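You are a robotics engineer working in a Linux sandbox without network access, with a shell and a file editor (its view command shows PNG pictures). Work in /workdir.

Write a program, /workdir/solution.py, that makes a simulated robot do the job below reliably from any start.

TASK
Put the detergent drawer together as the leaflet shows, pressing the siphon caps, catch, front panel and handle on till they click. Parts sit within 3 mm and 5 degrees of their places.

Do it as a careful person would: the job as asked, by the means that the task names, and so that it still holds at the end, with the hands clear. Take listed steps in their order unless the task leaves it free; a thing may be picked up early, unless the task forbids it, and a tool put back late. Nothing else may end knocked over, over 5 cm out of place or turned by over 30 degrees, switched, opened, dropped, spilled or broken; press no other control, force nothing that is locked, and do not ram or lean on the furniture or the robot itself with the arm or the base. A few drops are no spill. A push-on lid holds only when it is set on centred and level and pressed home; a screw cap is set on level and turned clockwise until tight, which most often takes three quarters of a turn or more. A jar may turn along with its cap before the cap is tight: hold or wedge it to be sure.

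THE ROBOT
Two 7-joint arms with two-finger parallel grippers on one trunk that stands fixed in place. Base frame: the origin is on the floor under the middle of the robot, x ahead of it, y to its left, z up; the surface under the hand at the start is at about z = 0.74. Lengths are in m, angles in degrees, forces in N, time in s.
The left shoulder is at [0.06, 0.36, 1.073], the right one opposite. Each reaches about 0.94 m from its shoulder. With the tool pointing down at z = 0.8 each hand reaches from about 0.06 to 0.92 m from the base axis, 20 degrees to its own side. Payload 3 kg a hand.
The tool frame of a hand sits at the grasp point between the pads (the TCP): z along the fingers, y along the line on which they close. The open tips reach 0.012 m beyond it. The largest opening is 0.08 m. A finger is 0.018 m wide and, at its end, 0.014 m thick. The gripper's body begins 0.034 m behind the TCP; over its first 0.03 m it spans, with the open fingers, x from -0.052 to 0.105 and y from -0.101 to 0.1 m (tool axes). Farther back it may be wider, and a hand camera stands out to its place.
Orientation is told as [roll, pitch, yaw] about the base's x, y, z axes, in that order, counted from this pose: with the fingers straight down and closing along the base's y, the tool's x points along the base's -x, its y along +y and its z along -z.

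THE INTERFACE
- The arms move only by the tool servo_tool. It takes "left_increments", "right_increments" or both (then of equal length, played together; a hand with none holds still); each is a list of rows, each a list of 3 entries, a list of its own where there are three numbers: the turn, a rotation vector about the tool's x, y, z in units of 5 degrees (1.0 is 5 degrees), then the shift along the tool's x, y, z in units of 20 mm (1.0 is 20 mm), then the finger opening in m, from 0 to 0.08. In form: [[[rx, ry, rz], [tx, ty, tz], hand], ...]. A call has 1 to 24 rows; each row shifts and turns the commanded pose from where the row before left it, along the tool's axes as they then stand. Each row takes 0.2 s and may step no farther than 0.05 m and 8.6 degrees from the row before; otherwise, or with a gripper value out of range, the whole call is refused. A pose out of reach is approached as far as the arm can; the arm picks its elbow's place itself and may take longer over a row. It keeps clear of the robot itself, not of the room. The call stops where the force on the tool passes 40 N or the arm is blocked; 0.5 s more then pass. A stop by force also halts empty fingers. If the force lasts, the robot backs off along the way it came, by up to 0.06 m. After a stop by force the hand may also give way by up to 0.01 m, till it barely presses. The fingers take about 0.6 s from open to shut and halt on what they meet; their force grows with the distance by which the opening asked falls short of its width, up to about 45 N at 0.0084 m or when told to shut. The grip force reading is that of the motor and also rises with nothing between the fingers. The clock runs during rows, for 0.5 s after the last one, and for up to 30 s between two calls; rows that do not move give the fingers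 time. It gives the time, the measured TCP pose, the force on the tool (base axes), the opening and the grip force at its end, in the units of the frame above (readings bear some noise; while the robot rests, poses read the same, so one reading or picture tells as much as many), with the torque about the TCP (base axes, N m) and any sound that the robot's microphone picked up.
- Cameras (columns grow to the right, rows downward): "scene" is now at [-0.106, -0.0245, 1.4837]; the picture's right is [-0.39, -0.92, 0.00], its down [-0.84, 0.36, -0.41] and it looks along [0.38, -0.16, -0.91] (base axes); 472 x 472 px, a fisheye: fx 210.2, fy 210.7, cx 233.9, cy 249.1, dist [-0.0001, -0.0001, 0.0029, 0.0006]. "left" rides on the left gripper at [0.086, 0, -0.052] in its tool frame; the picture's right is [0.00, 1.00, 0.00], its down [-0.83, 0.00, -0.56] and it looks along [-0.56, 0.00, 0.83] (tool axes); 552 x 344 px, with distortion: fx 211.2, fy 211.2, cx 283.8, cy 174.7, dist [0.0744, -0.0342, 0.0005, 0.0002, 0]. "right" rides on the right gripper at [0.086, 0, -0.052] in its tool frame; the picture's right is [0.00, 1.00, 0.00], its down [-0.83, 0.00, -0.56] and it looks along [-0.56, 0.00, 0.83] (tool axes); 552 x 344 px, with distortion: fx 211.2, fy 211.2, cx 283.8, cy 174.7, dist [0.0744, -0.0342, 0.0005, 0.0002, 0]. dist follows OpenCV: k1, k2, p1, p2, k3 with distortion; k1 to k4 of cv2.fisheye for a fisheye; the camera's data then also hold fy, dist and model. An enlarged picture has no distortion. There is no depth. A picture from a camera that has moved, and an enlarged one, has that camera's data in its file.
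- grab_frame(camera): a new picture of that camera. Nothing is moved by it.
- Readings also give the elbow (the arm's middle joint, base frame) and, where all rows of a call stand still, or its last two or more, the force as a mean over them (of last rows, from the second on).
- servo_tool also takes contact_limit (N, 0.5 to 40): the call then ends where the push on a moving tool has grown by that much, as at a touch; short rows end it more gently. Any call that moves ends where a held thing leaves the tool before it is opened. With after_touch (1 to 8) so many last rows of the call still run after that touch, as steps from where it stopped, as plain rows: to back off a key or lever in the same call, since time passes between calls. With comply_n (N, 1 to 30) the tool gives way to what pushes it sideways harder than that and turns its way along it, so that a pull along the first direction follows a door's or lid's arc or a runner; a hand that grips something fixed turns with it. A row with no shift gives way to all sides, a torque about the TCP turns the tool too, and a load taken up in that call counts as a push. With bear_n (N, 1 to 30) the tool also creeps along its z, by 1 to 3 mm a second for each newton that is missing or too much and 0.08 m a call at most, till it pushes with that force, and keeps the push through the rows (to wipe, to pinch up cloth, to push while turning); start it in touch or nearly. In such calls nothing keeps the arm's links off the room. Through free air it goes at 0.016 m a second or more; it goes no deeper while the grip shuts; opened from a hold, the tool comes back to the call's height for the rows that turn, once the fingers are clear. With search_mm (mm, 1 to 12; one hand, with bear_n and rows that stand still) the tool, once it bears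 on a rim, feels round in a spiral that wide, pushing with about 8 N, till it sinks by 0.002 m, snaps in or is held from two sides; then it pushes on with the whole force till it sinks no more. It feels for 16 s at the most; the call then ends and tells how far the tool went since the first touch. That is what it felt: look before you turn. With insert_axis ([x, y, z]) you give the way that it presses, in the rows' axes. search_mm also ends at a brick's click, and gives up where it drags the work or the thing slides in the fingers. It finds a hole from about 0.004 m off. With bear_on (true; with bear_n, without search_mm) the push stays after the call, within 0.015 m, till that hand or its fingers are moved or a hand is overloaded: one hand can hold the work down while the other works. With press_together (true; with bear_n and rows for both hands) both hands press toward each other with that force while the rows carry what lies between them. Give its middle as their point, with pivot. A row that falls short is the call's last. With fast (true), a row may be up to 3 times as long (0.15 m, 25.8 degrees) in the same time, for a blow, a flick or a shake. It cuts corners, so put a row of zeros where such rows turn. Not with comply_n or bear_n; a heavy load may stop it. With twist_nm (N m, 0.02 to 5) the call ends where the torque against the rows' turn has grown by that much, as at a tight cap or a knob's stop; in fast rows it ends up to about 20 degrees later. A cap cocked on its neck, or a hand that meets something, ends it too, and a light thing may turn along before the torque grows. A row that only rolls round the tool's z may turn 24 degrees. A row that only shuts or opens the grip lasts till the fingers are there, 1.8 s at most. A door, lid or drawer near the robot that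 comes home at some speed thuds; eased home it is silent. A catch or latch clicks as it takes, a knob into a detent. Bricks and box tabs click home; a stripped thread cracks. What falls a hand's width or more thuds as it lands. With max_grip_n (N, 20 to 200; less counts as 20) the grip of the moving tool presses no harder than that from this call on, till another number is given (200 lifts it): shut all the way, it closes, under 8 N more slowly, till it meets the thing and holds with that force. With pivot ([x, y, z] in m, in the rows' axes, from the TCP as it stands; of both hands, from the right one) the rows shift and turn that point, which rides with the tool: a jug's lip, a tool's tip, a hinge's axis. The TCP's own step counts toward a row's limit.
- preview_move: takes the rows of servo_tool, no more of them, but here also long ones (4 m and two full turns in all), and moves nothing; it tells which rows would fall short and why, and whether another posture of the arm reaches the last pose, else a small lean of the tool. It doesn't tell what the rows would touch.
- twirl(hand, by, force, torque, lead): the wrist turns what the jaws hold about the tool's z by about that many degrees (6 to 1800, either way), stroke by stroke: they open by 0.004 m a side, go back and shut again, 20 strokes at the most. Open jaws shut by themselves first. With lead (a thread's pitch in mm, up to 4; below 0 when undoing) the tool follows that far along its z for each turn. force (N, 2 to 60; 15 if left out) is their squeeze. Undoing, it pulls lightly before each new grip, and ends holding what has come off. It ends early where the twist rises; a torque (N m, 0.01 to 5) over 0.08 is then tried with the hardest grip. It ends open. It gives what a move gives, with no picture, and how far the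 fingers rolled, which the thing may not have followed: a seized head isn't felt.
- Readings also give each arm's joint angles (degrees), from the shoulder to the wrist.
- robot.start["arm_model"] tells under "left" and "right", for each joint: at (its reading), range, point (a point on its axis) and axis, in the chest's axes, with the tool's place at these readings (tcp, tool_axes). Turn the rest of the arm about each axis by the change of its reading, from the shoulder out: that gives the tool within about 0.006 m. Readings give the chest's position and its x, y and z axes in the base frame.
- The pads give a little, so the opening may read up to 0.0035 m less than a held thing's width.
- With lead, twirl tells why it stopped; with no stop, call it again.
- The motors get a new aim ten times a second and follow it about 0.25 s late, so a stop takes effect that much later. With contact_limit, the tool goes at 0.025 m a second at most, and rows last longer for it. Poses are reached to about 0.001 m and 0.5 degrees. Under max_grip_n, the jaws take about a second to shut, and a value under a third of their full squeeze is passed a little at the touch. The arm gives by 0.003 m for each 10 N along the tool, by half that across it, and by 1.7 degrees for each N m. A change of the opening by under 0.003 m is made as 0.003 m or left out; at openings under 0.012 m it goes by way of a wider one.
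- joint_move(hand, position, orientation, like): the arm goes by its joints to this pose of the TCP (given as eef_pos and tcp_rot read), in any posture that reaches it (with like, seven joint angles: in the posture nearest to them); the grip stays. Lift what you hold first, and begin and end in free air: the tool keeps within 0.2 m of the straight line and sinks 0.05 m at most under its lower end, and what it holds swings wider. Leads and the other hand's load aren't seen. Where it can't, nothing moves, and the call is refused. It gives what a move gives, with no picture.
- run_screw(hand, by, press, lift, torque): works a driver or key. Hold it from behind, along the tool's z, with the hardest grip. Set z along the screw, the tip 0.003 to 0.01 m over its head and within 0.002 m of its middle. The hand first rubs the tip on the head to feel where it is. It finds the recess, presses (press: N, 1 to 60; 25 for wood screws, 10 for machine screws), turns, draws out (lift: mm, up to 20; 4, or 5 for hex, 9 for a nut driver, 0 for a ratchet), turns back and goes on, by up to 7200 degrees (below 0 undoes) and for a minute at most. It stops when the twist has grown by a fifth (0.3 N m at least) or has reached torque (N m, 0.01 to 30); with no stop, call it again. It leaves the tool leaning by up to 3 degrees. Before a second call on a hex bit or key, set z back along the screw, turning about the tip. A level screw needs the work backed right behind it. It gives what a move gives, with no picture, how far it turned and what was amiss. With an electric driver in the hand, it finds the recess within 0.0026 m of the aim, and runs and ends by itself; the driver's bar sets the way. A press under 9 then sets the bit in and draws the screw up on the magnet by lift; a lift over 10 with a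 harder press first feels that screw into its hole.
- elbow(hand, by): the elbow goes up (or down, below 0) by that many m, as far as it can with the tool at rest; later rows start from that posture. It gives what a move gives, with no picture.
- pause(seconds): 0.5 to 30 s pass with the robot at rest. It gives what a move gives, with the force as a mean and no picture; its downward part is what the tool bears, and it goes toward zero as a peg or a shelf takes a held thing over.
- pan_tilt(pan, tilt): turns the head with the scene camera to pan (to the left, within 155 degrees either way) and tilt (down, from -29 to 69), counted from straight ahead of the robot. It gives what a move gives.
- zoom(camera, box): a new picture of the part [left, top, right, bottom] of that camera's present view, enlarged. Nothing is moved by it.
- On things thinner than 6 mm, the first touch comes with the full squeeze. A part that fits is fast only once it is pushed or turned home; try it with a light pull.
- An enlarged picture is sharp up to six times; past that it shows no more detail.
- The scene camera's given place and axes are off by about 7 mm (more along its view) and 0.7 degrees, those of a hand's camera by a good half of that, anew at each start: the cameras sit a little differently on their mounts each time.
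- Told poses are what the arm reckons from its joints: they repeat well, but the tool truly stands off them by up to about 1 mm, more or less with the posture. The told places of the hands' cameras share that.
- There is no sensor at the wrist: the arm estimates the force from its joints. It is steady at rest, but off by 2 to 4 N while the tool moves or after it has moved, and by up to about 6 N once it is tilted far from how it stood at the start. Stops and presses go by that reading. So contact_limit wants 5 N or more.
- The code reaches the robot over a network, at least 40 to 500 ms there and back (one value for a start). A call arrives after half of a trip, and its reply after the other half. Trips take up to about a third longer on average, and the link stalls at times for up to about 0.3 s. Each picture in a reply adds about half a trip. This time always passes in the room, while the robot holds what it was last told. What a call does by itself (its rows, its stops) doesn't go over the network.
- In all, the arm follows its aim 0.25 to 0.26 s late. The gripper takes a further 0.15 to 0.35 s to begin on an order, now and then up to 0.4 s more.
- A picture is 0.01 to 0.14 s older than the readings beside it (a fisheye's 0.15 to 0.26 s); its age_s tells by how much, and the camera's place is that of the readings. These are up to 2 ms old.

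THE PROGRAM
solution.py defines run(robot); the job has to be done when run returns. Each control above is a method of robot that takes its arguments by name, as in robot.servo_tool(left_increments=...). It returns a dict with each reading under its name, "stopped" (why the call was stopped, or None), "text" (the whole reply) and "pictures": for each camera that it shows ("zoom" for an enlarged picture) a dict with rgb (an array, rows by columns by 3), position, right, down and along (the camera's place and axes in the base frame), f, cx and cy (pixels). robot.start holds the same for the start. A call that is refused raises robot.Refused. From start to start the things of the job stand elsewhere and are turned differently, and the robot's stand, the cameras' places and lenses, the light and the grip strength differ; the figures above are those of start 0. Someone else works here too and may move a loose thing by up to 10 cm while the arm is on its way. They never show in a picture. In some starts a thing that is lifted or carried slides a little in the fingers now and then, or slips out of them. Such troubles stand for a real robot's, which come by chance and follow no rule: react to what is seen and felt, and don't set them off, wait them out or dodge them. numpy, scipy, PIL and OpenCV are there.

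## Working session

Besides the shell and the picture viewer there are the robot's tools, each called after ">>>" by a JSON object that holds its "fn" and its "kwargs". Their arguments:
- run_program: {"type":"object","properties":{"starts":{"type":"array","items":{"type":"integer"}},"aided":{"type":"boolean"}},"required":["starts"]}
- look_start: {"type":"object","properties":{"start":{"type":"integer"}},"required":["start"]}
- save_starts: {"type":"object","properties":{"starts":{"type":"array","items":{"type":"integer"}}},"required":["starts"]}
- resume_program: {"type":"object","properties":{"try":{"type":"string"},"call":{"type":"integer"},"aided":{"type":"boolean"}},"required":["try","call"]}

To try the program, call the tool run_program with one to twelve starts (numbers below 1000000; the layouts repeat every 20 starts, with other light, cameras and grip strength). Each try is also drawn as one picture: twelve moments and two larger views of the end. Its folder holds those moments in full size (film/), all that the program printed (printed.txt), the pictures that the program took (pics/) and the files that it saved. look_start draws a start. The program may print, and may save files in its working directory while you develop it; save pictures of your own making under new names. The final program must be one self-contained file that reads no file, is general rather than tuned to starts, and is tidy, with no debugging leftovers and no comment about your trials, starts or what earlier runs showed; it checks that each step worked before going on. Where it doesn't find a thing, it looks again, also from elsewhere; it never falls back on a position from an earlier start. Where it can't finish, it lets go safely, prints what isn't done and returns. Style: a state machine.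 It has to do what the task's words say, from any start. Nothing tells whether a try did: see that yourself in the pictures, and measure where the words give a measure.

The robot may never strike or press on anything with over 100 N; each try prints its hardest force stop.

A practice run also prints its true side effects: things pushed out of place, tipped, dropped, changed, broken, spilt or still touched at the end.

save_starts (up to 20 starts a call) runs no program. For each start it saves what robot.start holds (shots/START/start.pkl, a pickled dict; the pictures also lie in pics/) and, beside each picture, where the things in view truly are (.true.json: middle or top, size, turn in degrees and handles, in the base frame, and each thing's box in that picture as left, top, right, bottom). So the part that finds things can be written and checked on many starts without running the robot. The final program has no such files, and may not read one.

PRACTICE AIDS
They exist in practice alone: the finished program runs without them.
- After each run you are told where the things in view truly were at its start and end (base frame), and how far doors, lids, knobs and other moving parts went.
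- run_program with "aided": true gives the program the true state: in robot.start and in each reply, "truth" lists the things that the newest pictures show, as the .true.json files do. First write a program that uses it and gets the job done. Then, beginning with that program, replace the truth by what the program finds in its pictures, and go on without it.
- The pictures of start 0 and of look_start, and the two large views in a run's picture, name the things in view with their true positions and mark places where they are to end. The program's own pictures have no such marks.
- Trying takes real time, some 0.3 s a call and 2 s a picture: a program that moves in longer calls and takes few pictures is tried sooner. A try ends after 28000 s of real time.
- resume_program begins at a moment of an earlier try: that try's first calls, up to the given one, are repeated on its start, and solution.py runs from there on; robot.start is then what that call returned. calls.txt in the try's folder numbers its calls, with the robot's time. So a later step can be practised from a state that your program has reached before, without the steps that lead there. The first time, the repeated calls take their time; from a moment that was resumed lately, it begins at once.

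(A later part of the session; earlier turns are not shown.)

```bash
cd /workdir && cat src/70_job.py
```

```text
# ---------------------------------------------------------------- the job

# Points of view for a survey, for the left hand (mirrored for the right): position, yaw and pitch.
STATIONS = [((0.62, 0.22, 1.08), 0, 25), ((0.70, 0.28, 1.08), -70, 15),
            ((0.58, 0.42, 1.02), 20, 25), ((0.44, 0.2, 1.04), 0, 15),
            ((0.74, 0.4, 1.0), -20, 10), ((0.5, 0.3, 1.14), -45, 20)]
# Sideways offsets (mm) that are tried in turn when a part meets a rim instead of going in.
RETRIES = [(0, 0), (0, 0), (0.9, 0.5), (-0.9, -0.5), (0.9, -0.5), (-0.9, 0.5), (1.8, 0), (-1.8, 0), (0, 1.2), (0, -1.2)]
MOST_VISITS, MOST_SURVEYS = 14, 6       # for each step of the leaflet


class Job:
    """The state machine. Each state is a method that returns the next one."""

    def __init__(self, robot):
        self.rig, self.world = Rig(robot), World()
        self.planner, self.visits = Planner(self.rig, self.world), collections.Counter()
        self.move, self.calibrated, self.jams, self.clicks = None, False, 0, 0

    def run(self, state):
        while state:
            self.visits[state, self.step] += 1
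            if self.visits[state, self.step] > (MOST_SURVEYS if state == self.survey else MOST_VISITS):
                state = self.give_up
            try:
                state = state()
            except Slipped:
                state = self.dropped
            except self.rig.robot.Refused as refusal:
                print("Refused:", refusal)
                state = None if state == self.give_up else self.survey

    @property
    def step(self):
        return next((step for step in self.world.steps if not step.done), None)

    @property
    def moved(self):
        """The step whose part the present move takes; None if it takes the shell."""
        return next((step for step in self.world.steps if step.part is self.move.body), None)

    @property
    def missing(self):
        """A step whose part is missing and can still be searched for, or None."""
        return next((step for step in self.world.steps if step.part is None and step.places), None)

    @property
    def needs_click(self):
        return self.step.kind.bite > 0 and self.rig.clicks == self.clicks

    # ---- shared actions

    def rise(self, arm):
        """Goes straight up till the hand is well clear of everything."""
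        arm.glide(raised(arm.aim, max(0.0, 0.06 - self.planner.headroom(arm, arm.aim))))

    def travel(self, arm, goal):
        """Goes to the goal through free air, after sending the other arm away if it is in the way.
        Returns why it was stopped, or None."""
        other = self.rig.other(arm)
        if arm.drift() > 40:
            self.rise(arm)
            arm.unfold(arm.aim)
        if goal is not arm.parking and self.planner.crowds(arm, self.planner.route(arm, goal)):
            self.travel(other, other.parking)
        stopped = arm.play(self.planner.route(arm, goal))
        if stopped == "fell short" and self.planner.headroom(arm, arm.pose) > -0.01:
            arm.unfold(arm.parking)
            stopped = arm.play(self.planner.route(arm, goal))
        if not stopped and arm.drift() > 20:
            self.rig.call("elbow", hand=arm.name, by=0.3)
        return stopped

    def close_on(self, move):
        """Goes in and shuts the fingers. Returns whether they hold something of the right width."""
        arm = move.arm
        arm.opening = move.opening
        arm.home_in(move.tool(0.045))
        if arm.lower(move.tool(), 8, 5 * MM) > 2.5 * MM:
            return False
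        if self.moved and self.moved.kind.is_plate and gap(move.ease, np.eye(4))[1] > 1:
            arm.grip(move.width + 11 * MM)
            arm.play([move.righted(share)[1] for share in np.linspace(0.1, 1, 10)], contact_limit=15)
            move.body.pose, move.ease = move.righted(1)[0], np.eye(4)
        arm.grip(0)
        return max(SHUT, move.width - 7 * MM) < arm.width < move.width + 4 * MM

    def release(self):
        """Opens the fingers and draws them clear."""
        arm = self.move.arm
        arm.load = None
        arm.grip(self.move.opening)
        arm.glide(backed(arm.aim, HOVER), 0.015)

    def lay_down(self, goal, rest):
        """Lowers the held part from above its goal till it touches, and lets go. It then comes to rest."""
        arm, part = self.move.arm, self.move.body
        arm.lower(raised(goal, -1.5 * MM) @ inv(part.local), 6)
        part.carrier, part.local = None, rest
        self.moved.put(part)
        self.release()

    def look_round(self, target, arms, distances, elevations, views=()):
        """Adds a view of the target by each of the arms in turn, each from a side that is new to it."""
        views = list(views)
        for arm in arms:
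            sides = [unit((view.told[:3, 3] - target)[:2]) for view in views if view.lens is arm.lens]

            def fault(eye):
                alike = (unit((eye - target)[:2]) @ side for side in sides)
                return 6 * np.linalg.norm(eye - target) + 2 * max(alike, default=0)
            arm.opening = OPEN
            post = self.planner.vantage(arm, target, distances, elevations, fault, alone=True)
            if post is not None and not self.travel(arm, post):
                views.append(arm.look())
        return views

    def observe(self, arm, target, part):
        """An enlarged view of the part from across the holding hand's own view, by the other hand; or none."""
        other, own = self.rig.other(arm), unit((apply(arm.pose, CAMERA_IN_TOOL) - target)[:2])
        points = apply(part.pose, part.shape.points[::max(1, len(part.shape.points) // 40)])
        screens = [arm.hand()] + self.world.leaflet

        def fault(eye):
            hidden = np.any([screen.hides(points, eye) for screen in screens], 0).mean()
            return 3 * (unit((eye - target)[:2]) @ own) ** 2 + 4 * hidden + 3 * np.linalg.norm(eye - target)
        other.opening = OPEN
        post = self.planner.vantage(other, target, (0.3, 0.38, 0.46, 0.56), (18, 26, 36), fault)
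        if post is None or (post is not other.aim and self.travel(other, post)):
            return []
        return [other.look(np.vstack([part.corners(), target + box(*[(-0.05, 0.05)] * 2, (-0.07, 0))]))]

    def measure_in_hand(self, views):
        """Fits the held part to the views, allowing for more and more slip. Returns whether it was seen."""
        arm, part = self.move.arm, self.move.body
        start, found = part.pose, [(0.2, part.pose)]
        for slip, swing in ((1.5, 2), (5, 12), (10, 30)):
            part.pose = start
            score = fit(part, views, slide_in(arm.pose, part, slip, swing), self.world.known())
            found.append((score - 0.01 * slip, part.pose))
        score, part.pose = max(found, key=lambda entry: entry[0])
        return score > 0.2

    def press_down(self, arm, limits):
        """Presses harder and harder till a click is heard."""
        for limit in limits:
            if self.needs_click:
                arm.lower(raised(arm.aim, -0.018), limit, 1.5 * MM)

    def withdraw(self):
        for arm in self.rig.arms:
            arm.opening = OPEN
            self.travel(arm, arm.parking)

    # ---- states: finding things

    def survey(self):
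        """Looks over the table from above, from more and more places till everything is found."""
        views = []
        for position, yaw, pitch in STATIONS:
            for arm in self.rig.arms:
                arm.opening = arm.opening if arm.load else OPEN
                self.travel(arm, tool_pose(np.multiply(position, (1, arm.side, 1)), yaw * arm.side, pitch))
            for arm in self.rig.arms:
                views.append(arm.look())
                views[-1].hidden_by += [Body(a.load.shape, a.load.pose) for a in self.rig.arms if a.load]
                if len(views) <= 2 and not self.calibrated:
                    views[-1].learn_cast()
            if len(views) % 4 == 0 and self.world.find_fixtures(views):
                self.world.settle(views, [] if self.calibrated else [arm.lens for arm in self.rig.arms])
                if not self.calibrated:
                    self.world.take_stock(views)
                    if not self.calibrate(views):
                        return self.survey
                if self.world.take_stock(views) or len(views) == 2 * len(STATIONS):
                    return self.carry if any(arm.load for arm in self.rig.arms) else self.plan
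        return self.survey

    def calibrate(self, views):
        """Adds close views of the shell from different sides and fits the lenses. Returns whether all agree."""
        left, right = self.rig.arms
        close = self.look_round(self.world.shell.centre(), (left, left, right, right), (0.24, 0.3, 0.38), (40, 60))
        self.calibrated = min(self.world.settle(views + close, [left.lens, right.lens])) > 0.22
        if not self.calibrated:
            left.lens.error, right.lens.error = np.zeros((2, 7))
        return self.calibrated

    def dropped(self):
        """The part has left the fingers."""
        self.world.lose(self.moved)
        self.move.arm.load = None
        self.rise(self.move.arm)
        return self.search

    def search(self):
        """Looks for a missing part from close by and from all sides."""
        step = self.missing
        place = np.r_[step.places[0].centre()[:2], TABLE + 0.02]
        near = min(self.rig.arms, key=lambda arm: arm.distance_to(place))
        views = self.look_round(place, [near] * 4, (0.24, 0.3, 0.38), (50, 70))
        if not self.world.confirm(views, place):
            return self.survey
        del step.places[0]
        return self.plan if views and self.world.find(step, views, place) else self.survey

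    # ---- states: taking and carrying

    def plan(self):
        if self.step is None:
            return self.finish
        if self.missing:
            return self.search
        if self.step.part is None:
            return self.survey
        if self.step.part.carrier is self.world.shell and not self.step.askew:
            return self.push
        self.move, self.jams = self.planner.plan(self.world.stray() or self.step), 0
        if self.move is None:
            return self.survey
        self.world.steps.sort(key=lambda step: (step.picture, not step.done, step is not self.moved))
        return self.approach if self.move.width else self.drag

    def approach(self):
        """Hovers over the thing and looks whether it is where it was thought to be."""
        move, world, step = self.move, self.world, self.moved
        move.arm.opening = OPEN
        if self.travel(move.arm, move.tool(HOVER)):
            return self.survey
        before, view = move.tool(), move.arm.look()
        fixture = move.body.carrier if step else world.shell
        if fixture and not world.sight(fixture, [view]):
            return self.survey
        if step and not world.examine(step, view):
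            world.lose(step)
            return self.search
        if step and step.doubtful and len(step.views) < 3:
            step.views = self.look_round(move.body.centre(), [move.arm] * 2, (0.22, 0.3), (45, 60), step.views)
            return self.plan
        distance, angle = gap(before, move.tool())
        unmoved = distance < 0.012 and angle < 14
        roomy = can_take(move.body, move.tool(), move.opening, world.obstacles(), self.planner.limits.margin - 1.5 * MM)
        return self.grasp if unmoved and roomy else self.plan

    def grasp(self):
        tool = self.move.tool()
        if self.close_on(self.move):
            return self.lift if self.moved else self.slide
        self.planner.misses.append(tool)
        self.release()
        if self.moved and self.moved.askew:
            self.world.lose(self.moved)
        return self.plan

    def slide(self):
        """Slides the shell over the table to where the hands can work on it."""
        arm, shell = self.move.arm, self.world.shell
        hold, start = inv(shell.pose) @ arm.aim, shell.pose
        yaw, way = heading(inv(start) @ self.move.goal), (self.move.goal - start)[:3, 3]
        count = int(max(np.linalg.norm(way) / 0.008, abs(yaw) / 3)) + 1
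        arm.play([shift(*way * s) @ start @ turn("z", yaw * s) @ hold for s in np.arange(1, count + 1) / count])
        there = arm.pose @ inv(hold)
        shell.pose = on_table(*there[:2, 3], heading(there))
        self.world.forget_views()
        self.release()
        return self.plan if self.world.sight(shell, [arm.look()]) else self.survey

    def drag(self):
        """Draws a part out into the open under the shut fingertips."""
        move, arm = self.move, self.move.arm
        arm.opening = 0.0
        if not self.travel(arm, move.tool(HOVER)):
            arm.lower(move.tool(-0.015), 6, 5 * MM)
            arm.glide(move.goal @ inv(move.body.pose) @ arm.aim, 0.008, bear_n=6)
            arm.aim, move.body.pose = arm.pose, move.goal
            arm.glide(raised(arm.aim, HOVER), 0.015)
        self.world.lose(self.moved)
        return self.search

    def lift(self):
        move, arm, part = self.move, self.move.arm, self.move.body
        local = move.ease @ inv(arm.pose) @ part.pose
        part.carrier, part.local = arm, shift(y=-(local @ move.hold)[1, 3]) @ local
        arm.load, self.clicks = part, self.rig.clicks
        self.moved.pushes, self.moved.askew, self.moved.done = 0, False, False
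        self.world.forget_views()
        if arm.glide(raised(arm.aim, 0.04), 0.008):
            self.world.lose(self.moved)
            self.release()
            return self.search
        return self.carry

    def carry(self):
        """Brings the part to just above its goal."""
        move, rise = self.move, 0.0 if self.move.then else 0.035
        goal = self.world.shell.pose @ move.rest if move.goal is None else move.goal
        if move.goal is None:
            rise = max(rise, max(body.corners()[:, 2].max() for body in self.world.drawer()) + 9 * MM - goal[2, 3])
        if move.then:
            self.travel(move.then.arm, move.then.arm.parking)
        if self.travel(move.arm, raised(goal, rise) @ inv(move.body.local)):
            return self.survey
        return self.align if move.goal is None else self.hand_over if move.then else self.set_down

    def hand_over(self):
        """The other hand takes the part from the one that holds it out."""
        giver, part = self.move.arm, self.move.body
        take = replace(self.move.then, body=part)
        own = giver.look(part.corners())
        take.arm.opening = OPEN
        if not self.measure_in_hand([own]) or take.arm.glide(take.tool(2 * HOVER)) or take.arm.glide(take.tool(HOVER)):
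            return self.put_down
        self.measure_in_hand([own, take.arm.look()])
        giver.load = None
        if clearance(hand_body(take.tool(), take.opening), [giver.hand()]) < 4 * MM or not self.close_on(take):
            take.arm.grip(take.opening)
            take.arm.glide(take.tool(2 * HOVER))
            giver.load = part
            return self.put_down
        part.ride(None)
        giver.grip(self.move.opening)
        giver.glide(giver.aim @ shift(z=-HOVER), 0.015)
        self.travel(giver, giver.parking)
        self.move = take
        return self.lift

    def set_down(self):
        """Puts the part on the table, to be taken again in another way."""
        move, arm, part = self.move, self.move.arm, self.move.body
        self.measure_in_hand([arm.look(part.corners())])
        if not has_room(move.goal @ inv(part.local), move.opening, self.world.obstacles(), 0.0, 3 * MM):
            return self.put_down
        arm.home_in(raised(move.goal, 0.025) @ inv(part.local))
        self.lay_down(move.goal, move.rest)
        return self.plan

    def put_down(self):
        """Puts down a part that sits badly in the fingers, just as it hangs."""
        arm, step, goal = self.move.arm, self.moved, self.planner.open_spot(self.move.arm)
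        self.travel(arm, raised(goal, 0.05) @ inv(step.part.local))
        self.lay_down(raised(goal, -0.02), goal)
        self.world.lose(step)
        return self.search

    # ---- states: seating

    def align(self):
        """Measures the shell and the held part together, with both hands' cameras."""
        arm, part, world = self.move.arm, self.move.body, self.world
        whole, bodies, before = arm.look(), world.known() + [part], part.local
        if not world.sight(world.shell, [whole], [part]):
            return self.survey
        seated = Body(part.shape, world.shell.pose @ self.move.rest)
        views = [arm.look(np.vstack([part.corners(), seated.corners()]))]
        for view in self.observe(arm, part.centre(), part):
            if pin(view, world.shell, spread(1.5, 1.5, 0.2, 0.3), bodies) > 0.22:
                views.append(view)
        if not self.measure_in_hand(views):
            self.jams += 1
            return self.align if self.jams % 2 else self.put_down
        whole.play = views[0].play = 0.2
        adjust({world.shell: spread(1, 0.4, 0.05, 0.5), part: slide_in(arm.pose, part, 1, 1)}, [whole] + views, bodies)
        if not (move := self.planner.reseating(self.step, self.move)):
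            return self.put_down
        self.move, (distance, angle) = move, gap(inv(before), inv(part.local))
        return self.insert if distance < 6 * MM and angle < 5 else self.carry

    def insert(self):
        """Lowers the part into its guides, and lifts it again if it meets a rim."""
        move, arm, kind, shell = self.move, self.move.arm, self.step.kind, self.world.shell
        offset = shell.pose[:3, :2] @ RETRIES[self.jams % len(RETRIES)] * MM
        goal = way = shift(*offset) @ shell.pose @ move.rest @ inv(move.body.local)
        arm.home_in(raised(goal, arm.aim[2, 3] - goal[2, 3]))
        for back, height in kind.detour:
            way = shift(*shell.pose[:3, 1] * back * MM) @ goal
            if arm.lower(raised(way, height * MM), 8) > 1.5 * MM:
                break
        depth = move.early or -2.5 * MM
        height = arm.lower(raised(way, depth), 8) + depth
        if height < max(kind.bite * MM, move.early + 2.5 * MM):
            return self.let_go if move.early else self.press
        self.jams += 1
        arm.glide(raised(arm.aim, kind.entry * MM + 8 * MM - height), 0.008)
        return self.carry

    def press(self):
        self.press_down(self.move.arm, (20, 31))
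        return self.let_go

    def let_go(self):
        part = self.move.body
        part.carrier, part.local = self.world.shell, self.move.rest
        self.release()
        return self.push if self.needs_click else self.check

    def check(self):
        """Looks whether the part sits in its place."""
        arm, step, world = self.move.arm, self.step, self.world
        arm.grip(OPEN)
        view = arm.look()
        if not world.sight(world.shell, [view]):
            return self.survey
        seen = Body(step.part.shape, step.part.pose)
        score = fit(seen, [view], spread(0.7, 0.7, 0.7, 1), world.known(but=[step.part]))
        distance, angle = gap(seen.pose, step.part.pose)
        step.done = score > 0.25 and distance < 3 * MM and angle < 4
        return self.plan

    def push(self):
        """Presses the part home with the shut fingertips, and feels whether it stands as high as it should."""
        step, kind = self.step, self.step.kind
        if not (move := self.planner.pushing(step)):
            return self.give_up
        arm, goal = move.arm, move.tool()
        goal[:3, 3] = apply(step.part.pose, np.array(kind.crown) * MM) - goal[:3, 2] * TIP
        arm.opening = 0.0
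        if self.travel(arm, raised(goal, 0.05)) or arm.home_in(raised(goal, 0.05)):
            return self.survey
        if arm.lower(raised(goal, -6 * MM), 8) > 3 * MM:
            self.press_down(arm, (20, 31, 38))
        level = abs(arm.pose[2, 3] - goal[2, 3]) < 3 * MM
        arm.glide(raised(arm.aim, HOVER), 0.015)
        step.pushes += 1
        step.done = level and (not self.needs_click or step.pushes > 1)
        if not step.done:
            self.world.lose(step)
        return self.plan

    # ---- states: the end

    def finish(self):
        self.withdraw()
        print("The drawer is put together.")

    def give_up(self):
        """Puts down what a hand holds, withdraws and tells what is not done."""
        print("Not done:", ", ".join(step.name for step in self.world.steps if not step.done))
        if self.move and self.move.arm.load:
            with contextlib.suppress(Slipped):
                self.put_down()
            self.move.arm.load = None
        self.withdraw()


def run(robot):
    job = Job(robot)
    job.run(job.survey)
```

```bash
cd /workdir && cat dev/log.py dev/inject.py dev/small_only.py dev/summ.py dev/res.sh dev/build.py
```

```text
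# ======== practice logging (not part of the final program)
import pickle, time, traceback, sys
np.set_printoptions(precision=2, suppress=True, linewidth=200)
_LOG = open('log.txt', 'w'); _N = [0]; _J = [None]; _C = [0]
def log(*a): print(*a, file=_LOG, flush=True)
def show(T): return '[%.1f %.1f %.1f | %.1f %.1f %.1f]' % (*(T[:3, 3] * 1000), *Rotation.from_matrix(T[:3, :3]).as_euler('xyz', degrees=True))
def _snapshot(job):
    w = job.world
    def car(b): return None if b.carrier is None else 'shell' if b.carrier is w.shell else 'holder' if b.carrier is w.holder else b.carrier.name
    m = job.move; steps = w.__dict__.setdefault('fixed', list(w.steps))
    return dict(shell=w.shell.pose, holder=w.holder.pose, leaflet=[b.pose for b in w.leaflet], parts=[s.part and (car(s.part), s.part.local, s.part.pose) for s in steps],
                done=[s.done for s in steps], askew=[s.askew for s in steps], places=[[b.centre() for b in s.places] for s in steps], clutter=w.table and [(c.shape.pieces[0], c.pose) for c in w.table.clutter], lens=[(a.lens.error, a.lens.cast) for a in job.rig.arms], call=_C[0], clicks=job.rig.clicks - job.clicks,
                arms=[(a.aim, a.opening, a.pose, a.width) for a in job.rig.arms], jams=job.jams,
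                move=m and (m.arm.name, next((i for i, s in enumerate(steps) if s.part is m.body), -1), m.hold, m.width, m.goal, m.rest, m.ease, m.early, m.opening, m.then and (m.then.hold, m.then.width, m.then.opening, m.then.goal, m.then.rest, m.then.early)))
_look = Arm.look
def look(self, points=None):
    v = _look(self, points); _N[0] += 1; v.n = _N[0]
    pic = dict(rgb=cv2.imencode('.png', v.rgb)[1], position=v.told[:3, 3], right=v.told[:3, 0], down=v.told[:3, 1], along=v.told[:3, 2], f=v.f, cx=v.middle[0], cy=v.middle[1], dist=v.bend)
    pickle.dump(dict(hand=self.name, pic=pic, before=_snapshot(_J[0]), truth=self.rig.readings.get('truth'), state=_S[0]), open('v%03d.pkl' % v.n, 'wb'))
    return v
Arm.look = look
_call = Rig.call
def call(self, control, **k):
    r = _call(self, control, **k); _C[0] += 1
    if control in ('servo_tool', 'joint_move', 'elbow'):
        h = k.get('hand') or ('left' if 'left_increments' in k else 'right'); a = self.arms[h == 'right']
        heard = [l for l in r['text'].split('\n') if l.startswith('heard')]
        opts = {x: y for x, y in k.items() if 'increments' not in x and control == 'servo_tool'}
        if r['stopped'] or heard or opts or control == 'joint_move':
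            log('    c%d' % _C[0], h[0], control[:5], opts, 'z%.1f' % ((a.pose[2, 3] - TABLE) * 1e3), 'F', np.array(r[h + '_contact_force']), 'w%.1f' % (a.width * 1e3), re.sub(r'\(.*?\)|the force on the tool changed by as much as was asked|; the commanded pose now lies.*?got', '', r['stopped'] or '')[:170], *heard)
    return r
Rig.call = call
_play = Arm.play
def play(self, poses, **k):
    r = _play(self, poses, **k)
    if r == 'fell short': log('    FELL SHORT', self.name, show(poses[-1]), show(self.pose), self.joints)
    elif len(poses) > 6 and not k:
        d = np.abs(self.solve(self.aim)[0][0] - self.joints).max()
        if d > 35: log('    posture off', self.name, round(d), self.joints)
    return r
Arm.play = play
_home = Arm.home_in
def home_in(self, goal):
    c = _C[0]; r = _home(self, goal)
    if _S[0] == 'insert' or _C[0] - c > 2: log('    home', _C[0] - c, show(inv(goal) @ self.pose))
    return r
Arm.home_in = home_in
_fit = fit
def fit(body, views, doubt, others=(), tries=60):
    p = body.pose; s = _fit(body, views, doubt, others, tries)
    if _S[0] not in ('survey', 'search') and tries > 10:
        name = [k for k, x in SHAPES.items() if x is body.shape][0]
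        log('    fit', name, [v.n for v in views], '%.2f' % s, show(inv(p) @ body.pose))
    return s
_S = ['']; _W = [0]
_grip = Arm.grip
def grip(self, opening):
    _grip(self, opening)
    if opening == 0: _W[0] = self.width; log('    shut w%.1f' % (self.width * 1e3))
Arm.grip = grip
def _wrap(name):
    f = getattr(Job, name)
    def g(self):
        _S[0] = name; t = time.process_time()
        log('%s %s c%d t%.0f v%d' % (name.upper(), self.step and self.step.name, _C[0], self.rig.readings['t'], _N[0]))
        r = f(self); m = self.move
        if name == 'plan' and m and r in (self.approach, self.drag): log('    move', m.arm.name, self.moved and self.moved.name, 'seat' if m.goal is None else show(m.goal), 'pick', show(m.tool()), 'w%.0f cost %.1f early %.0f' % (m.width * 1e3, m.cost, m.early * 1e3))
        if name == 'plan' and r == self.approach and m.then: log('    then', show(m.goal @ m.hold), show(m.goal @ m.then.hold), 'take', show(m.then.hold), 'give', show(m.hold), 'early %.0f' % (m.then.early * 1e3))
        if name == 'plan' and r == self.survey: log('    ! no plan')
        if name == 'align' and m.arm.load: log('    in hand', show(m.body.local @ m.hold), 'shell', show(self.world.shell.pose))
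        if name in ('insert', 'press') and m.arm.load: log('    part at', show(inv(self.world.shell.pose @ m.rest) @ m.body.pose))
        if name == 'survey': log('    lens', [np.r_[a.lens.error[:3] * 1e3, np.degrees(a.lens.error[3:6])] for a in self.rig.arms], 'shell', show(self.world.shell.pose), [s.part and (s.part.centre()[:2] * 1e3).round().astype(int).tolist() for s in self.world.steps if s.kind.stand is None])
        if time.process_time() - t > 6: log('    cpu %.0f' % (time.process_time() - t))
        if name == 'survey' and self.world.table: pickle.dump(self.world.table.to_edge, open('table.pkl', 'wb'))
        if name == 'grasp' and r == self.plan: log('    ! missed w%.1f' % (_W[0] * 1e3))
        pickle.dump(dict(_snapshot(self), next=r and r.__name__), open('s%03d_%s.pkl' % (_C[0], name), 'wb'))
        return r
    g.__name__ = name
    setattr(Job, name, g)
for _n in STATES if 'STATES' in globals() else 'survey search put_down plan approach grasp slide drag lift carry hand_over set_down align insert press let_go push check dropped finish give_up'.split(): _wrap(_n)
_find = World.find
def find(self, step, views, place):
    r = _find(self, step, views, place); rig = _J[0].rig
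    want = dict(cap='siphon', flap='flap', insert='insert', catch='catch', panel='panel', handle='handle').get(step.name, step.name)
    ts = [t for t in rig.readings.get('truth') or [] if want in t['name']]
    log('    find', step.name, [v.n for v in views], (place * 1e3).round(), r and (show(step.part.pose), (step.part.centre() * 1e3).round(), 'tilt %.0f' % np.degrees(np.arccos(step.part.pose[2, 2]))), 'truth', [(t['centre'], t['yaw'], t['tilt']) for t in ts])
    log('    !', 'not found' if not r else ('in shell' if step.part.carrier else 'askew') if step.askew else 'at seat' if step.part.carrier else 'level')
    return r
World.find = find
_settle = World.settle
def settle(self, views, lenses=()):
    r = _settle(self, views, lenses); log('    settle', np.array(r), 'wobble', np.array([np.linalg.norm(v.wobble[:3]) * 1e3 for v in views])); return r
World.settle = settle
def run(robot):
    job = _J[0] = Job(robot); t0 = time.time()
    try: job.run(job.survey)
    except Exception: log(traceback.format_exc()); print(traceback.format_exc()[-600:])
    log('END t%.0f calls %d views %d cpu %.0f real %.0f' % (job.rig.readings['t'], _C[0], _N[0], time.process_time(), time.time() - t0))


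# ======== practice only: opens the fingers on the way, to practise finding a fallen part
import os
_RNG = np.random.default_rng(int(re.search(r'start(\d+)', os.getcwd())[1])); _ASKED = set(); _OPEN_FROM = [None]; _CHANCE = 0.45
_play2, _call2 = Arm.play, Rig.call
def call(self, control, **k):
    if _OPEN_FROM[0] and control == 'servo_tool':
        first, width = _OPEN_FROM[0]; _OPEN_FROM[0] = None
        for row in (k.get('left_increments') or k['right_increments'])[first:]: row[2] = width
    return _call2(self, control, **k)
Rig.call = call
def play(self, poses, **k):
    step = self.load and _J[0].moved
    if step and _S[0] == 'carry' and len(poses) > 7 and step not in _ASKED:
        _ASKED.add(step)
        if _RNG.random() < _CHANCE:
            cut = int(_RNG.integers(3, len(poses))); first = max(cut - 5, 0)
            if first: _play2(self, poses[:first])
            load, self.load = self.load, None
            _OPEN_FROM[0] = (cut - first - 2, min(0.08, self.width + 0.008))
            _play2(self, poses[first:cut]); self.grip(0); self.load = load
            log('    ! let fall %d/%d' % (cut, len(poses)))
            raise Slipped
    return _play2(self, poses, **k)
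Arm.play = play
_give_up = Job.give_up
def give_up(self):
    _give_up(self)
    if self.step and self.calibrated:
        self.step.places = []; self.step.done = True
        return self.plan
Job.give_up = give_up


# ======== practice only: drops only the parts that are not plates
_CHANCE = 0.8
_play5 = Arm.play
def play(self, poses, **k):
    step = self.load and _J[0].moved
    if step and step.kind.is_plate: _ASKED.add(step)
    return _play5(self, poses, **k)
Arm.play = play
MOST_SURVEYS = 2
"""usage: summ.py RUNPREFIX  -> one compact block per run"""
import sys,glob,re
AB=dict(SURVEY='SURVEY',PLAN='p',APPROACH='a',GRASP='g',SLIDE='SLIDE',LIFT='l',CARRY='c',SET_DOWN='D',HAND_OVER='H',ALIGN='A',INSERT='I',PRESS='P',LET_GO='o',PUSH='U',CHECK='k',DROPPED='DROPPED',FINISH='FIN',GIVE_UP='GIVEUP',PUT_DOWN='PUTDOWN')
for d in sorted(glob.glob('/workdir/runs/'+sys.argv[1]+'*')):
    L=open(d+'/log.txt').read().split('\n'); out=[]; cur=None; notes=[]
    for l in L:
        m=re.match(r'([A-Z_]+) (.*?) c(\d+) t(\d+) v(\d+)',l)
        if m:
            if m[2]!=cur: cur=m[2]; out.append(' | %s c%s:'%(cur.split()[0],m[3]))
            a=AB.get(m[1],m[1]); out.append(a if len(a)==1 else ' %s(c%s) '%(a,m[3]))
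        elif l.startswith('    move'): out.append('<%s>'%l.split()[1][0].upper())
        elif 'heard: snap' in l: out.append('*')
        elif 'heard' in l: out.append('[%s]'%l.split('heard:')[1].strip())
        elif 'FELL' in l: out.append('[short]')
        elif 'joint' in l: out.append('[J]')
        elif l.startswith('    !'): out.append('[%s]'%l[5:].strip())
        elif l.startswith('END') or 'Error' in l: notes.append(l)
    s=''.join(out); s=re.sub(r'p<(.)>aglcAI(P\*?ok|oU\*)',r'\1ok',s); s=s.replace('aglcD','D')
    print(d.split('/')[-1],*notes,'\n  ',s[:2500])
#!/bin/bash
cd /workdir; echo "$@" > dev/resume_at.txt; python3 dev/build.py dev/log.py dev/resume.py dev/one_step.py
"""usage: build.py [extra files...]  -> solution.py = src/[0-8]*.py + extras"""
import glob,sys
files=sorted(glob.glob('/workdir/src/[0-8]*.py'))+sys.argv[1:]
open('/workdir/solution.py','w').write(''.join(open(f).read() for f in files))
print(sum(1 for _ in open('/workdir/solution.py')),'lines')
```

```bash
cd /workdir && python3 dev/build.py dev/log.py dev/inject.py dev/small_only.py
```

```text
2517 lines
```

>>> {"fn": "run_program", "kwargs": {"starts": [140,141,142,143,144,145,146,147], "aided": true}}

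```text
start 140: the program ran to its end; ended at 1173 s after 349 calls; force stops 0; side effects: none; picture: runs/030_start140/film.png
truly, at the start (base frame, m): drawer shell middle [0.64, -0.074, 0.765], turned -86.0 degrees; long divider middle [0.522, 0.232, 0.781], turned 14.0 degrees; short divider middle [0.483, 0.162, 0.781], turned -76.0 degrees; liquid flap middle [0.454, 0.273, 0.781], turned -76.0 degrees; softener insert middle [0.727, -0.229, 0.77], turned -70.0 degrees; siphon cap middle [0.471, -0.191, 0.749], turned 49.0 degrees; siphon cap middle [0.521, -0.213, 0.756], turned -60.0 degrees; stop catch middle [0.429, -0.325, 0.755], turned -90.0 degrees; front panel middle [0.578, 0.246, 0.788], turned -76.0 degrees; pull handle middle [0.78, -0.409, 0.754], turned -4.0 degrees; slotted holder middle [0.522, 0.232, 0.757], turned -76.0 degrees
truly, at the end (base frame, m): drawer shell middle [0.641, -0.074, 0.765], turned -86.0 degrees; long divider middle [0.645, -0.087, 0.775], turned 94.0 degrees; short divider middle [0.648, -0.119, 0.775], turned -85.0 degrees; liquid flap middle [0.642, -0.042, 0.775], turned -86.0 degrees; softener insert middle [0.727, -0.229, 0.77], turned -70.0 degrees; siphon cap middle [0.718, -0.114, 0.764], turned -112.0 degrees; stop catch middle [0.429, -0.325, 0.755], turned -90.0 degrees; front panel middle [0.578, 0.246, 0.788], turned -75.0 degrees; pull handle middle [0.78, -0.409, 0.754], turned -4.0 degrees; slotted holder middle [0.521, 0.231, 0.757], turned -75.0 degrees
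Not done: cap, insert, catch, panel, handle
Not done: insert, catch, panel, handle
Not done: catch, panel, handle
Not done: panel, handle
Not done: handle
The drawer is put together.

start 141: the program ran to its end; ended at 926 s after 390 calls; force stops 0; side effects: none; picture: runs/030_start141/film.png
truly, at the start (base frame, m): drawer shell middle [0.546, -0.047, 0.765], turned -92.0 degrees; long divider middle [0.578, 0.221, 0.781], turned -15.0 degrees; short divider middle [0.51, 0.18, 0.781], turned -105.0 degrees; liquid flap middle [0.541, 0.291, 0.781], turned -105.0 degrees; softener insert middle [0.587, -0.227, 0.77], turned -108.0 degrees; siphon cap middle [0.542, -0.309, 0.756], turned -77.0 degrees; siphon cap middle [0.477, -0.235, 0.756], turned -81.0 degrees; stop catch middle [0.499, -0.39, 0.755], turned -56.0 degrees; front panel middle [0.635, 0.205, 0.788], turned -105.0 degrees; pull handle middle [0.593, -0.348, 0.754], turned -85.0 degrees; slotted holder middle [0.578, 0.221, 0.757], turned -105.0 degrees; leaflet middle [0.869, -0.066, 0.873], turned -89.0 degrees
truly, at the end (base frame, m): drawer shell middle [0.551, -0.046, 0.765], turned -92.0 degrees; long divider middle [0.554, -0.057, 0.775], turned 88.0 degrees; short divider middle [0.553, -0.091, 0.775], turned -92.0 degrees; liquid flap middle [0.556, -0.013, 0.775], turned -92.0 degrees; softener insert middle [0.498, -0.089, 0.774], turned 88.0 degrees; siphon cap middle [0.623, -0.093, 0.764], turned 5.0 degrees; stop catch middle [0.664, -0.014, 0.79], turned 89.0 degrees; front panel middle [0.437, -0.042, 0.78], turned -92.0 degrees; pull handle middle [0.425, -0.042, 0.804], turned -92.0 degrees; slotted holder middle [0.577, 0.221, 0.757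], turned -105.0 degrees
The drawer is put together.

start 142: the program ran to its end; ended at 1164 s after 496 calls; force stops 0; side effects: none; picture: runs/030_start142/film.png
truly, at the start (base frame, m): drawer shell middle [0.622, 0.012, 0.765], turned 82.0 degrees; long divider middle [0.666, 0.309, 0.781], turned -16.0 degrees; short divider middle [0.597, 0.269, 0.781], turned -106.0 degrees; liquid flap middle [0.629, 0.38, 0.781], turned -106.0 degrees; softener insert middle [0.47, 0.193, 0.77], turned 139.0 degrees; siphon cap middle [0.61, -0.146, 0.749], turned -52.0 degrees; siphon cap middle [0.422, -0.192, 0.756], turned -94.0 degrees; stop catch middle [0.565, -0.268, 0.748], turned -4.0 degrees; front panel middle [0.722, 0.292, 0.788], turned -106.0 degrees; pull handle middle [0.672, -0.28, 0.754], turned -62.0 degrees; leaflet middle [0.931, -0.028, 0.873], turned -92.0 degrees; slotted holder middle [0.666, 0.309, 0.757], turned -106.0 degrees
truly, at the end (base frame, m): drawer shell middle [0.525, 0.007, 0.765], turned 83.0 degrees; long divider middle [0.523, 0.02, 0.775], turned -96.0 degrees; short divider middle [0.526, 0.052, 0.775], turned -96.0 degrees; liquid flap middle [0.518, -0.025, 0.775], turned -97.0 degrees; softener insert middle [0.579, 0.047, 0.774], turned 83.0 degrees; siphon cap middle [0.457, 0.061, 0.764], turned -45.0 degrees; siphon cap middle [0.58, 0.047, 0.764], turned -3.0 degrees; stop catch middle [0.409, -0.015, 0.79], turned 84.0 degrees; front panel middle [0.638, -0.006, 0.78], turned 83.0 degrees; pull handle middle [0.649, -0.007, 0.804], turned 84.0 degrees; slotted holder middle [0.665, 0.309, 0.757], turned -106.0 degrees
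The drawer is put together.

start 143: the program ran to its end; ended at 904 s after 473 calls; force stops 0; side effects: none; picture: runs/030_start143/film.png
truly, at the start (base frame, m): drawer shell middle [0.645, -0.08, 0.765], turned -90.0 degrees; long divider middle [0.612, 0.187, 0.781], turned 24.0 degrees; short divider middle [0.584, 0.112, 0.781], turned -66.0 degrees; liquid flap middle [0.538, 0.218, 0.781], turned -66.0 degrees; softener insert middle [0.721, -0.288, 0.77], turned -2.0 degrees; siphon cap middle [0.575, -0.205, 0.749], turned 160.0 degrees; siphon cap middle [0.557, -0.276, 0.749], turned 36.0 degrees; stop catch middle [0.596, -0.371, 0.755], turned -111.0 degrees; front panel middle [0.665, 0.21, 0.788], turned -66.0 degrees; pull handle middle [0.626, -0.286, 0.754], turned 68.0 degrees; slotted holder middle [0.612, 0.187, 0.757], turned -66.0 degrees
truly, at the end (base frame, m): drawer shell middle [0.606, -0.101, 0.765], turned -89.0 degrees; long divider middle [0.61, -0.113, 0.775], turned 91.0 degrees; short divider middle [0.611, -0.146, 0.775], turned -89.0 degrees; liquid flap middle [0.609, -0.068, 0.775], turned -89.0 degrees; softener insert middle [0.557, -0.147, 0.774], turned -90.0 degrees; siphon cap middle [0.68, -0.145, 0.764], turned -103.0 degrees; stop catch middle [0.717, -0.064, 0.79], turned -89.0 degrees; front panel middle [0.492, -0.103, 0.78], turned -89.0 degrees; pull handle middle [0.574, 0.452, 0.754], turned -89.0 degrees
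Not done: handle
The drawer is put together.

start 144: the program ran to its end; ended at 927 s after 445 calls; force stops 0; side effects: none; picture: runs/030_start144/film.png
truly, at the start (base frame, m): drawer shell middle [0.617, -0.076, 0.765], turned 180.0 degrees; long divider middle [0.718, 0.196, 0.781], turned -17.0 degrees; short divider middle [0.648, 0.157, 0.781], turned -107.0 degrees; liquid flap middle [0.682, 0.267, 0.781], turned -107.0 degrees; softener insert middle [0.792, -0.286, 0.77], turned 58.0 degrees; siphon cap middle [0.646, -0.283, 0.749], turned 55.0 degrees; siphon cap middle [0.703, -0.27, 0.756], turned -95.0 degrees; stop catch middle [0.625, -0.41, 0.755], turned -87.0 degrees; front panel middle [0.774, 0.179, 0.788], turned -107.0 degrees; pull handle middle [0.663, -0.467, 0.754], turned -1.0 degrees; slotted holder middle [0.718, 0.196, 0.757], turned -107.0 degrees
truly, at the end (base frame, m): drawer shell middle [0.618, -0.079, 0.765], turned -180.0 degrees; long divider middle [0.606, -0.083, 0.775], turned 0.0 degrees; short divider middle [0.572, -0.083, 0.775], turned 180.0 degrees; liquid flap middle [0.651, -0.083, 0.775], turned 0.0 degrees; softener insert middle [0.683, -0.246, 0.771], turned -137.0 degrees; siphon cap middle [0.572, -0.153, 0.764], turned 177.0 degrees; siphon cap middle [0.572, -0.029, 0.764], turned -70.0 degrees; stop catch middle [0.653, -0.191, 0.79], turned 0.0 degrees; front panel middle [0.617, 0.035, 0.78], turned 180.0 degrees; pull handle middle [0.617, 0.046, 0.804], turned -180.0 degrees
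Not done: insert, catch, panel, handle
The drawer is put together.

start 145: the program ran to its end; ended at 1153 s after 514 calls; force stops 0; side effects: none; picture: runs/030_start145/film.png
truly, at the start (base frame, m): drawer shell middle [0.528, -0.147, 0.765], turned -123.0 degrees; long divider middle [0.549, 0.149, 0.781], turned -19.0 degrees; short divider middle [0.478, 0.112, 0.781], turned -109.0 degrees; liquid flap middle [0.516, 0.221, 0.781], turned -109.0 degrees; softener insert middle [0.612, -0.352, 0.77], turned -172.0 degrees; siphon cap middle [0.498, -0.354, 0.749], turned -168.0 degrees; siphon cap middle [0.492, -0.426, 0.756], turned -83.0 degrees; stop catch middle [0.404, -0.347, 0.748], turned -75.0 degrees; front panel middle [0.605, 0.13, 0.788], turned -109.0 degrees; pull handle middle [0.62, -0.512, 0.754], turned -29.0 degrees; slotted holder middle [0.549, 0.149, 0.757], turned -109.0 degrees
truly, at the end (base frame, m): drawer shell middle [0.53, -0.144, 0.765], turned -122.0 degrees; long divider middle [0.526, -0.156, 0.775], turned -122.0 degrees; short divider middle [0.509, -0.184, 0.775], turned -122.0 degrees; liquid flap middle [0.551, -0.118, 0.775], turned -122.0 degrees; softener insert middle [0.463, -0.156, 0.774], turned -122.0 degrees; siphon cap middle [0.568, -0.222, 0.764], turned -117.0 degrees; siphon cap middle [0.463, -0.156, 0.764], turned -60.0 degrees; stop catch middle [0.643, -0.174, 0.79], turned 58.0 degrees; front panel middle [0.433, -0.084, 0.78], turned -122.0 degrees; pull handle middle [0.424, -0.078, 0.804], turned -122.0 degrees
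The drawer is put together.

start 146: the program ran to its end; ended at 863 s after 431 calls; force stops 0; side effects: none; picture: runs/030_start146/film.png
truly, at the start (base frame, m): drawer shell middle [0.607, -0.134, 0.765], turned -94.0 degrees; long divider middle [0.658, 0.186, 0.781], turned 5.0 degrees; short divider middle [0.608, 0.124, 0.781], turned -85.0 degrees; liquid flap middle [0.598, 0.238, 0.781], turned -85.0 degrees; softener insert middle [0.614, -0.321, 0.77], turned -158.0 degrees; siphon cap middle [0.53, -0.277, 0.749], turned 69.0 degrees; siphon cap middle [0.523, -0.432, 0.756], turned -55.0 degrees; stop catch middle [0.583, -0.45, 0.748], turned 157.0 degrees; front panel middle [0.716, 0.191, 0.788], turned -85.0 degrees; pull handle middle [0.69, -0.488, 0.754], turned -115.0 degrees; slotted holder middle [0.658, 0.186, 0.757], turned -85.0 degrees
truly, at the end (base frame, m): drawer shell middle [0.608, -0.133, 0.765], turned -94.0 degrees; long divider middle [0.611, -0.145, 0.775], turned 86.0 degrees; short divider middle [0.608, -0.177, 0.775], turned -94.0 degrees; liquid flap middle [0.614, -0.099, 0.775], turned -95.0 degrees; softener insert middle [0.555, -0.174, 0.774], turned 86.0 degrees; siphon cap middle [0.678, -0.183, 0.764], turned 91.0 degrees; stop catch middle [0.723, -0.106, 0.79], turned 86.0 degrees; front panel middle [0.495, -0.124, 0.78], turned -94.0 degrees; pull handle middle [0.483, -0.123, 0.804], turned -94.0 degrees
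The drawer is put together.

start 147: the program ran to its end; ended at 1356 s after 589 calls; force stops 0; side effects: none; picture: runs/030_start147/film.png
truly, at the start (base frame, m): drawer shell middle [0.661, -0.039, 0.765], turned 7.0 degrees; long divider middle [0.691, 0.302, 0.781], turned -6.0 degrees; short divider middle [0.63, 0.251, 0.781], turned -96.0 degrees; liquid flap middle [0.642, 0.365, 0.781], turned -96.0 degrees; softener insert middle [0.844, -0.339, 0.77], turned 5.0 degrees; siphon cap middle [0.487, -0.037, 0.749], turned -85.0 degrees; siphon cap middle [0.538, -0.241, 0.756], turned -92.0 degrees; stop catch middle [0.552, -0.304, 0.755], turned -79.0 degrees; front panel middle [0.749, 0.296, 0.788], turned -96.0 degrees; pull handle middle [0.729, -0.273, 0.754], turned -111.0 degrees; slotted holder middle [0.691, 0.302, 0.757], turned -96.0 degrees
truly, at the end (base frame, m): drawer shell middle [0.663, -0.082, 0.765], turned 8.0 degrees; long divider middle [0.674, -0.077, 0.775], turned 8.0 degrees; short divider middle [0.707, -0.073, 0.775], turned 8.0 degrees; liquid flap middle [0.63, -0.084, 0.775], turned 8.0 degrees; softener insert middle [0.715, -0.126, 0.774], turned 8.0 degrees; siphon cap middle [0.698, -0.003, 0.764], turned 80.0 degrees; stop catch middle [0.613, 0.024, 0.79], turned 8.0 degrees; front panel middle [0.679, -0.195, 0.78], turned 8.0 degrees; pull handle middle [0.68, -0.206, 0.804], turned 8.0 degrees
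The drawer is put together.
```

```bash
cd /workdir; python3 dev/summ.py 030
```

```text
030_start140 END t1173 calls 349 views 118 cpu 1051 real 2010 
    | long c0: SURVEY(c0) Lok | flap c40:p<L>aglcAcAIPok | short c65:Lok | cap c86:p<L>aglc[thud][let fall 14/19] DROPPED(c98)  SEARCH(c99) [J][level]p<L>DRokp<R>aglc[let fall 24/37] DROPPED(c169)  SEARCH(c170) [in shell]p[no plan] SURVEY(c183) p[no plan] SURVEY(c200) p[no plan] GIVEUP(c216)  | insert c219:p[no plan] SURVEY(c219) p[no plan] SURVEY(c235) p[no plan] GIVEUP(c251)  | catch c253:p[no plan] SURVEY(c253) p[no plan] SURVEY(c269) p[no plan] GIVEUP(c285)  | panel c287:p[no plan] SURVEY(c287) p[no plan] SURVEY(c303) p[no plan] GIVEUP(c319)  | handle c321:p[no plan] SURVEY(c321) p[no plan] SURVEY(c337) p[no plan] GIVEUP(c345)  | None c347:p FIN(c347) 
030_start141 END t926 calls 390 views 84 cpu 98 real 987 
    | long c0: SURVEY(c0) Lok | flap c40:Lok | short c61:Lok | cap c84:p<R>aglc[thud][let fall 15/20] DROPPED(c96)  SEARCH(c97) [level]Rokp<R>aglc[let fall 20/21] DROPPED(c141)  SEARCH(c142) [at seat]pU* | insert c160:p<R>aglc[thud][let fall 9/27] DROPPED(c170)  SEARCH(c171) [askew]Rok | catch c202:p<R>ap<R>aglc[thud][let fall 14/25] DROPPED(c216)  SEARCH(c217) [level]p<R>DRok | panel c259:Lok | handle c290:p<R>aglc[thud][let fall 3/13] DROPPED(c298)  SEARCH(c299) [askew]p<R>aglc SURVEY(c322)  DROPPED(c323)  SEARCH(c324) [level]p<R>aglcHlcDRok | None c387:p FIN(c387) 
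030_start142 END t1164 calls 496 views 102 cpu 111 real 1195 
    | long c0: SURVEY(c0) Lok | flap c38:Lok | short c61:Lok | cap c83:p<R>aglc[thud][let fall 8/13] DROPPED(c93)  SEARCH(c94) [level]p<R>Dp<L>Dp<R>agl DROPPED(c146)  SEARCH(c147) [level]Rokp<R>aglc[thud][let fall 4/13] DROPPED(c194)  SEARCH(c195) [level]p<R>DRok | insert c241:Lok | catch c263:p<R>ap<R>aglc[thud][let fall 16/33] DROPPED(c283)  SEARCH(c284) [askew]p<R>Dp<R>DRok | panel c345:Lok | handle c376:p<R>aglc[let fall 22/24] DROPPED(c387)  SEARCH(c388) [askew]p<L>ag SLIDE(c411) p<R>a SEARCH(c419) [level]p<R>ag SLIDE(c436) p<R>aglcHlcDRok | None c494:p FIN(c494) 
030_start143 END t904 calls 473 views 112 cpu 83 real 1008 
    | long c0: SURVEY(c0) Lok | flap c43:Lok | short c65:Rok | cap c86:p<R>aglc[thud][let fall 10/14] DROPPED(c97)  SEARCH(c98) [level]p<R>DRokp<R>aglc[thud][let fall 15/16] DROPPED(c156)  SEARCH(c157) [level]p<R>DRok | insert c205:p<R>aglc[let fall 14/17] DROPPED(c216)  SEARCH(c217) [askew]p<R>Dp<R>aRok | catch c267:p<R>ag SLIDE(c273) Rok | panel c297:Lok | handle c328:p<R>aglc[let fall 23/32] DROPPED(c339)  SEARCH(c340) [in shell]p<R>aglcHlcAIcAIcAIcAIcAIcAIcAIcAIcAIcAIcAIcAI GIVEUP(c461)  PUTDOWN(c461)  | None c471:p FIN(c471) 
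030_start144 END t927 calls 445 views 108 cpu 124 real 982 
    | long c0: SURVEY(c0) Lok | flap c43:Lok | short c64:Lok | cap c86:p<R>aglc[thud][let fall 10/27] DROPPED(c99)  SEARCH(c100) [level]p<R>aglc[thud] DROPPED(c120)  SEARCH(c121) [level]p<R>agl DROPPED(c138)  SEARCH(c139) [level]p<R>DRokp<R>aglc[thud][let fall 3/12] DROPPED(c199)  SEARCH(c200) [level]Rok | insert c231:p<R>aglc[let fall 7/13] DROPPED(c242)  SEARCH(c243) [not found] SURVEY(c255) p<R>a SEARCH(c265) [askew]p<R>aglc[thud] SURVEY(c283)  DROPPED(c284)  SEARCH(c285) [askew]p<R>aglc[thud] GIVEUP(c303)  PUTDOWN(c303)  | catch c307:p<R>aglc[thud][let fall 7/17] DROPPED(c317)  SEARCH(c318) [level]p<R>aglcAIcAIcAIcAIcAIcAIP*ok | panel c384:Lok | handle c416:Rok | None c442:p FIN(c442) 
030_start145 END t1153 calls 514 views 109 cpu 129 real 1180 
    | long c0: SURVEY(c0) p<R>aglc DROPPED(c30)  SEARCH(c31) [in shell]p<R>aglcHlcAIok | flap c77:Lok | short c98:Rok | cap c118:p<R>aglc[thud][let fall 4/20] DROPPED(c127)  SEARCH(c128) [level]p<R>DRokRok | insert c204:p<R>agl DROPPED(c210)  SEARCH(c211) [level]p<R>ap<R>aglc[let fall 8/22] DROPPED(c234)  SEARCH(c235) [askew]p<R>Dp<R>agl SEARCH(c274) [askew]p<R>Dp<R>agl DROPPED(c305)  SEARCH(c306) [level]Rok | catch c338:p<L>ap<R>ap<L>DRok | panel c399:Lok | handle c431:p<R>ap<R>agl DROPPED(c443)  SEARCH(c444) [level]p<R>aglc[thud][let fall 4/17] DROPPED(c463)  SEARCH(c464) [level]p<R>aglcHlcAIP*ok | None c510:p FIN(c510) 
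030_start146 END t863 calls 431 views 98 cpu 85 real 923 
    | long c0: SURVEY(c0) p<L>aglcAcAIPok | flap c47:p<L>agl DROPPED(c54)  SEARCH(c55) [askew]p<L>aglcAIcAIPok | short c93:Rok | cap c115:p<R>Dp<R>aglc[thud][let fall 30/31] DROPPED(c139)  SEARCH(c140) [level]p<R>DRokp<R>aglc[thud][let fall 6/11] DROPPED(c204)  SEARCH(c205) [level]p<R>DRok | insert c251:p<R>aglcAIcAIPok | catch c278:p<R>ap<R>Dp<R>ap<R>DRok | panel c343:Lok | handle c375:p<R>aglc[let fall 12/15] DROPPED(c384)  SEARCH(c385) [in shell]p<R>DRok | None c429:p FIN(c429) 
030_start147 END t1356 calls 589 views 128 cpu 166 real 1402 
    | long c0: SURVEY(c0) Lok | flap c38:Lok | short c58:Lok | cap c78:p<L>Dp<L>DLokp<R>ap<R>aglc[thud][let fall 11/18] DROPPED(c142)  SEARCH(c143) [level]p<R>agl DROPPED(c161)  SEARCH(c162) [level]p<R>aglc[thud] DROPPED(c181)  SEARCH(c182) [level]p<R>Dp<R>DRok | insert c242:p<R>aglc[thud][let fall 19/29] DROPPED(c253)  SEARCH(c254) [level]p<R>aglcAIcAIPok | catch c294:p<R>aglc[thud][let fall 17/18] DROPPED(c306)  SEARCH(c307) [level]p<L>Dp<L>ap<L>DLok | panel c379:Lok | handle c410:p<R>aglc[thud][let fall 8/21] DROPPED(c420)  SEARCH(c421) [askew]p<R> DRAG(c432)  SEARCH(c438) [askew]p<R>ag[missed w37.0]p SEARCH(c458) [askew]p<R> DRAG(c468)  SEARCH(c473) [askew]p<R>ag[missed w36.9]p SEARCH(c493) [askew]p<R>ag SLIDE(c509) p<R> DRAG(c513)  SEARCH(c518) [askew]p<R>aglcHlcDRok | None c586:p FIN(c586) 
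```

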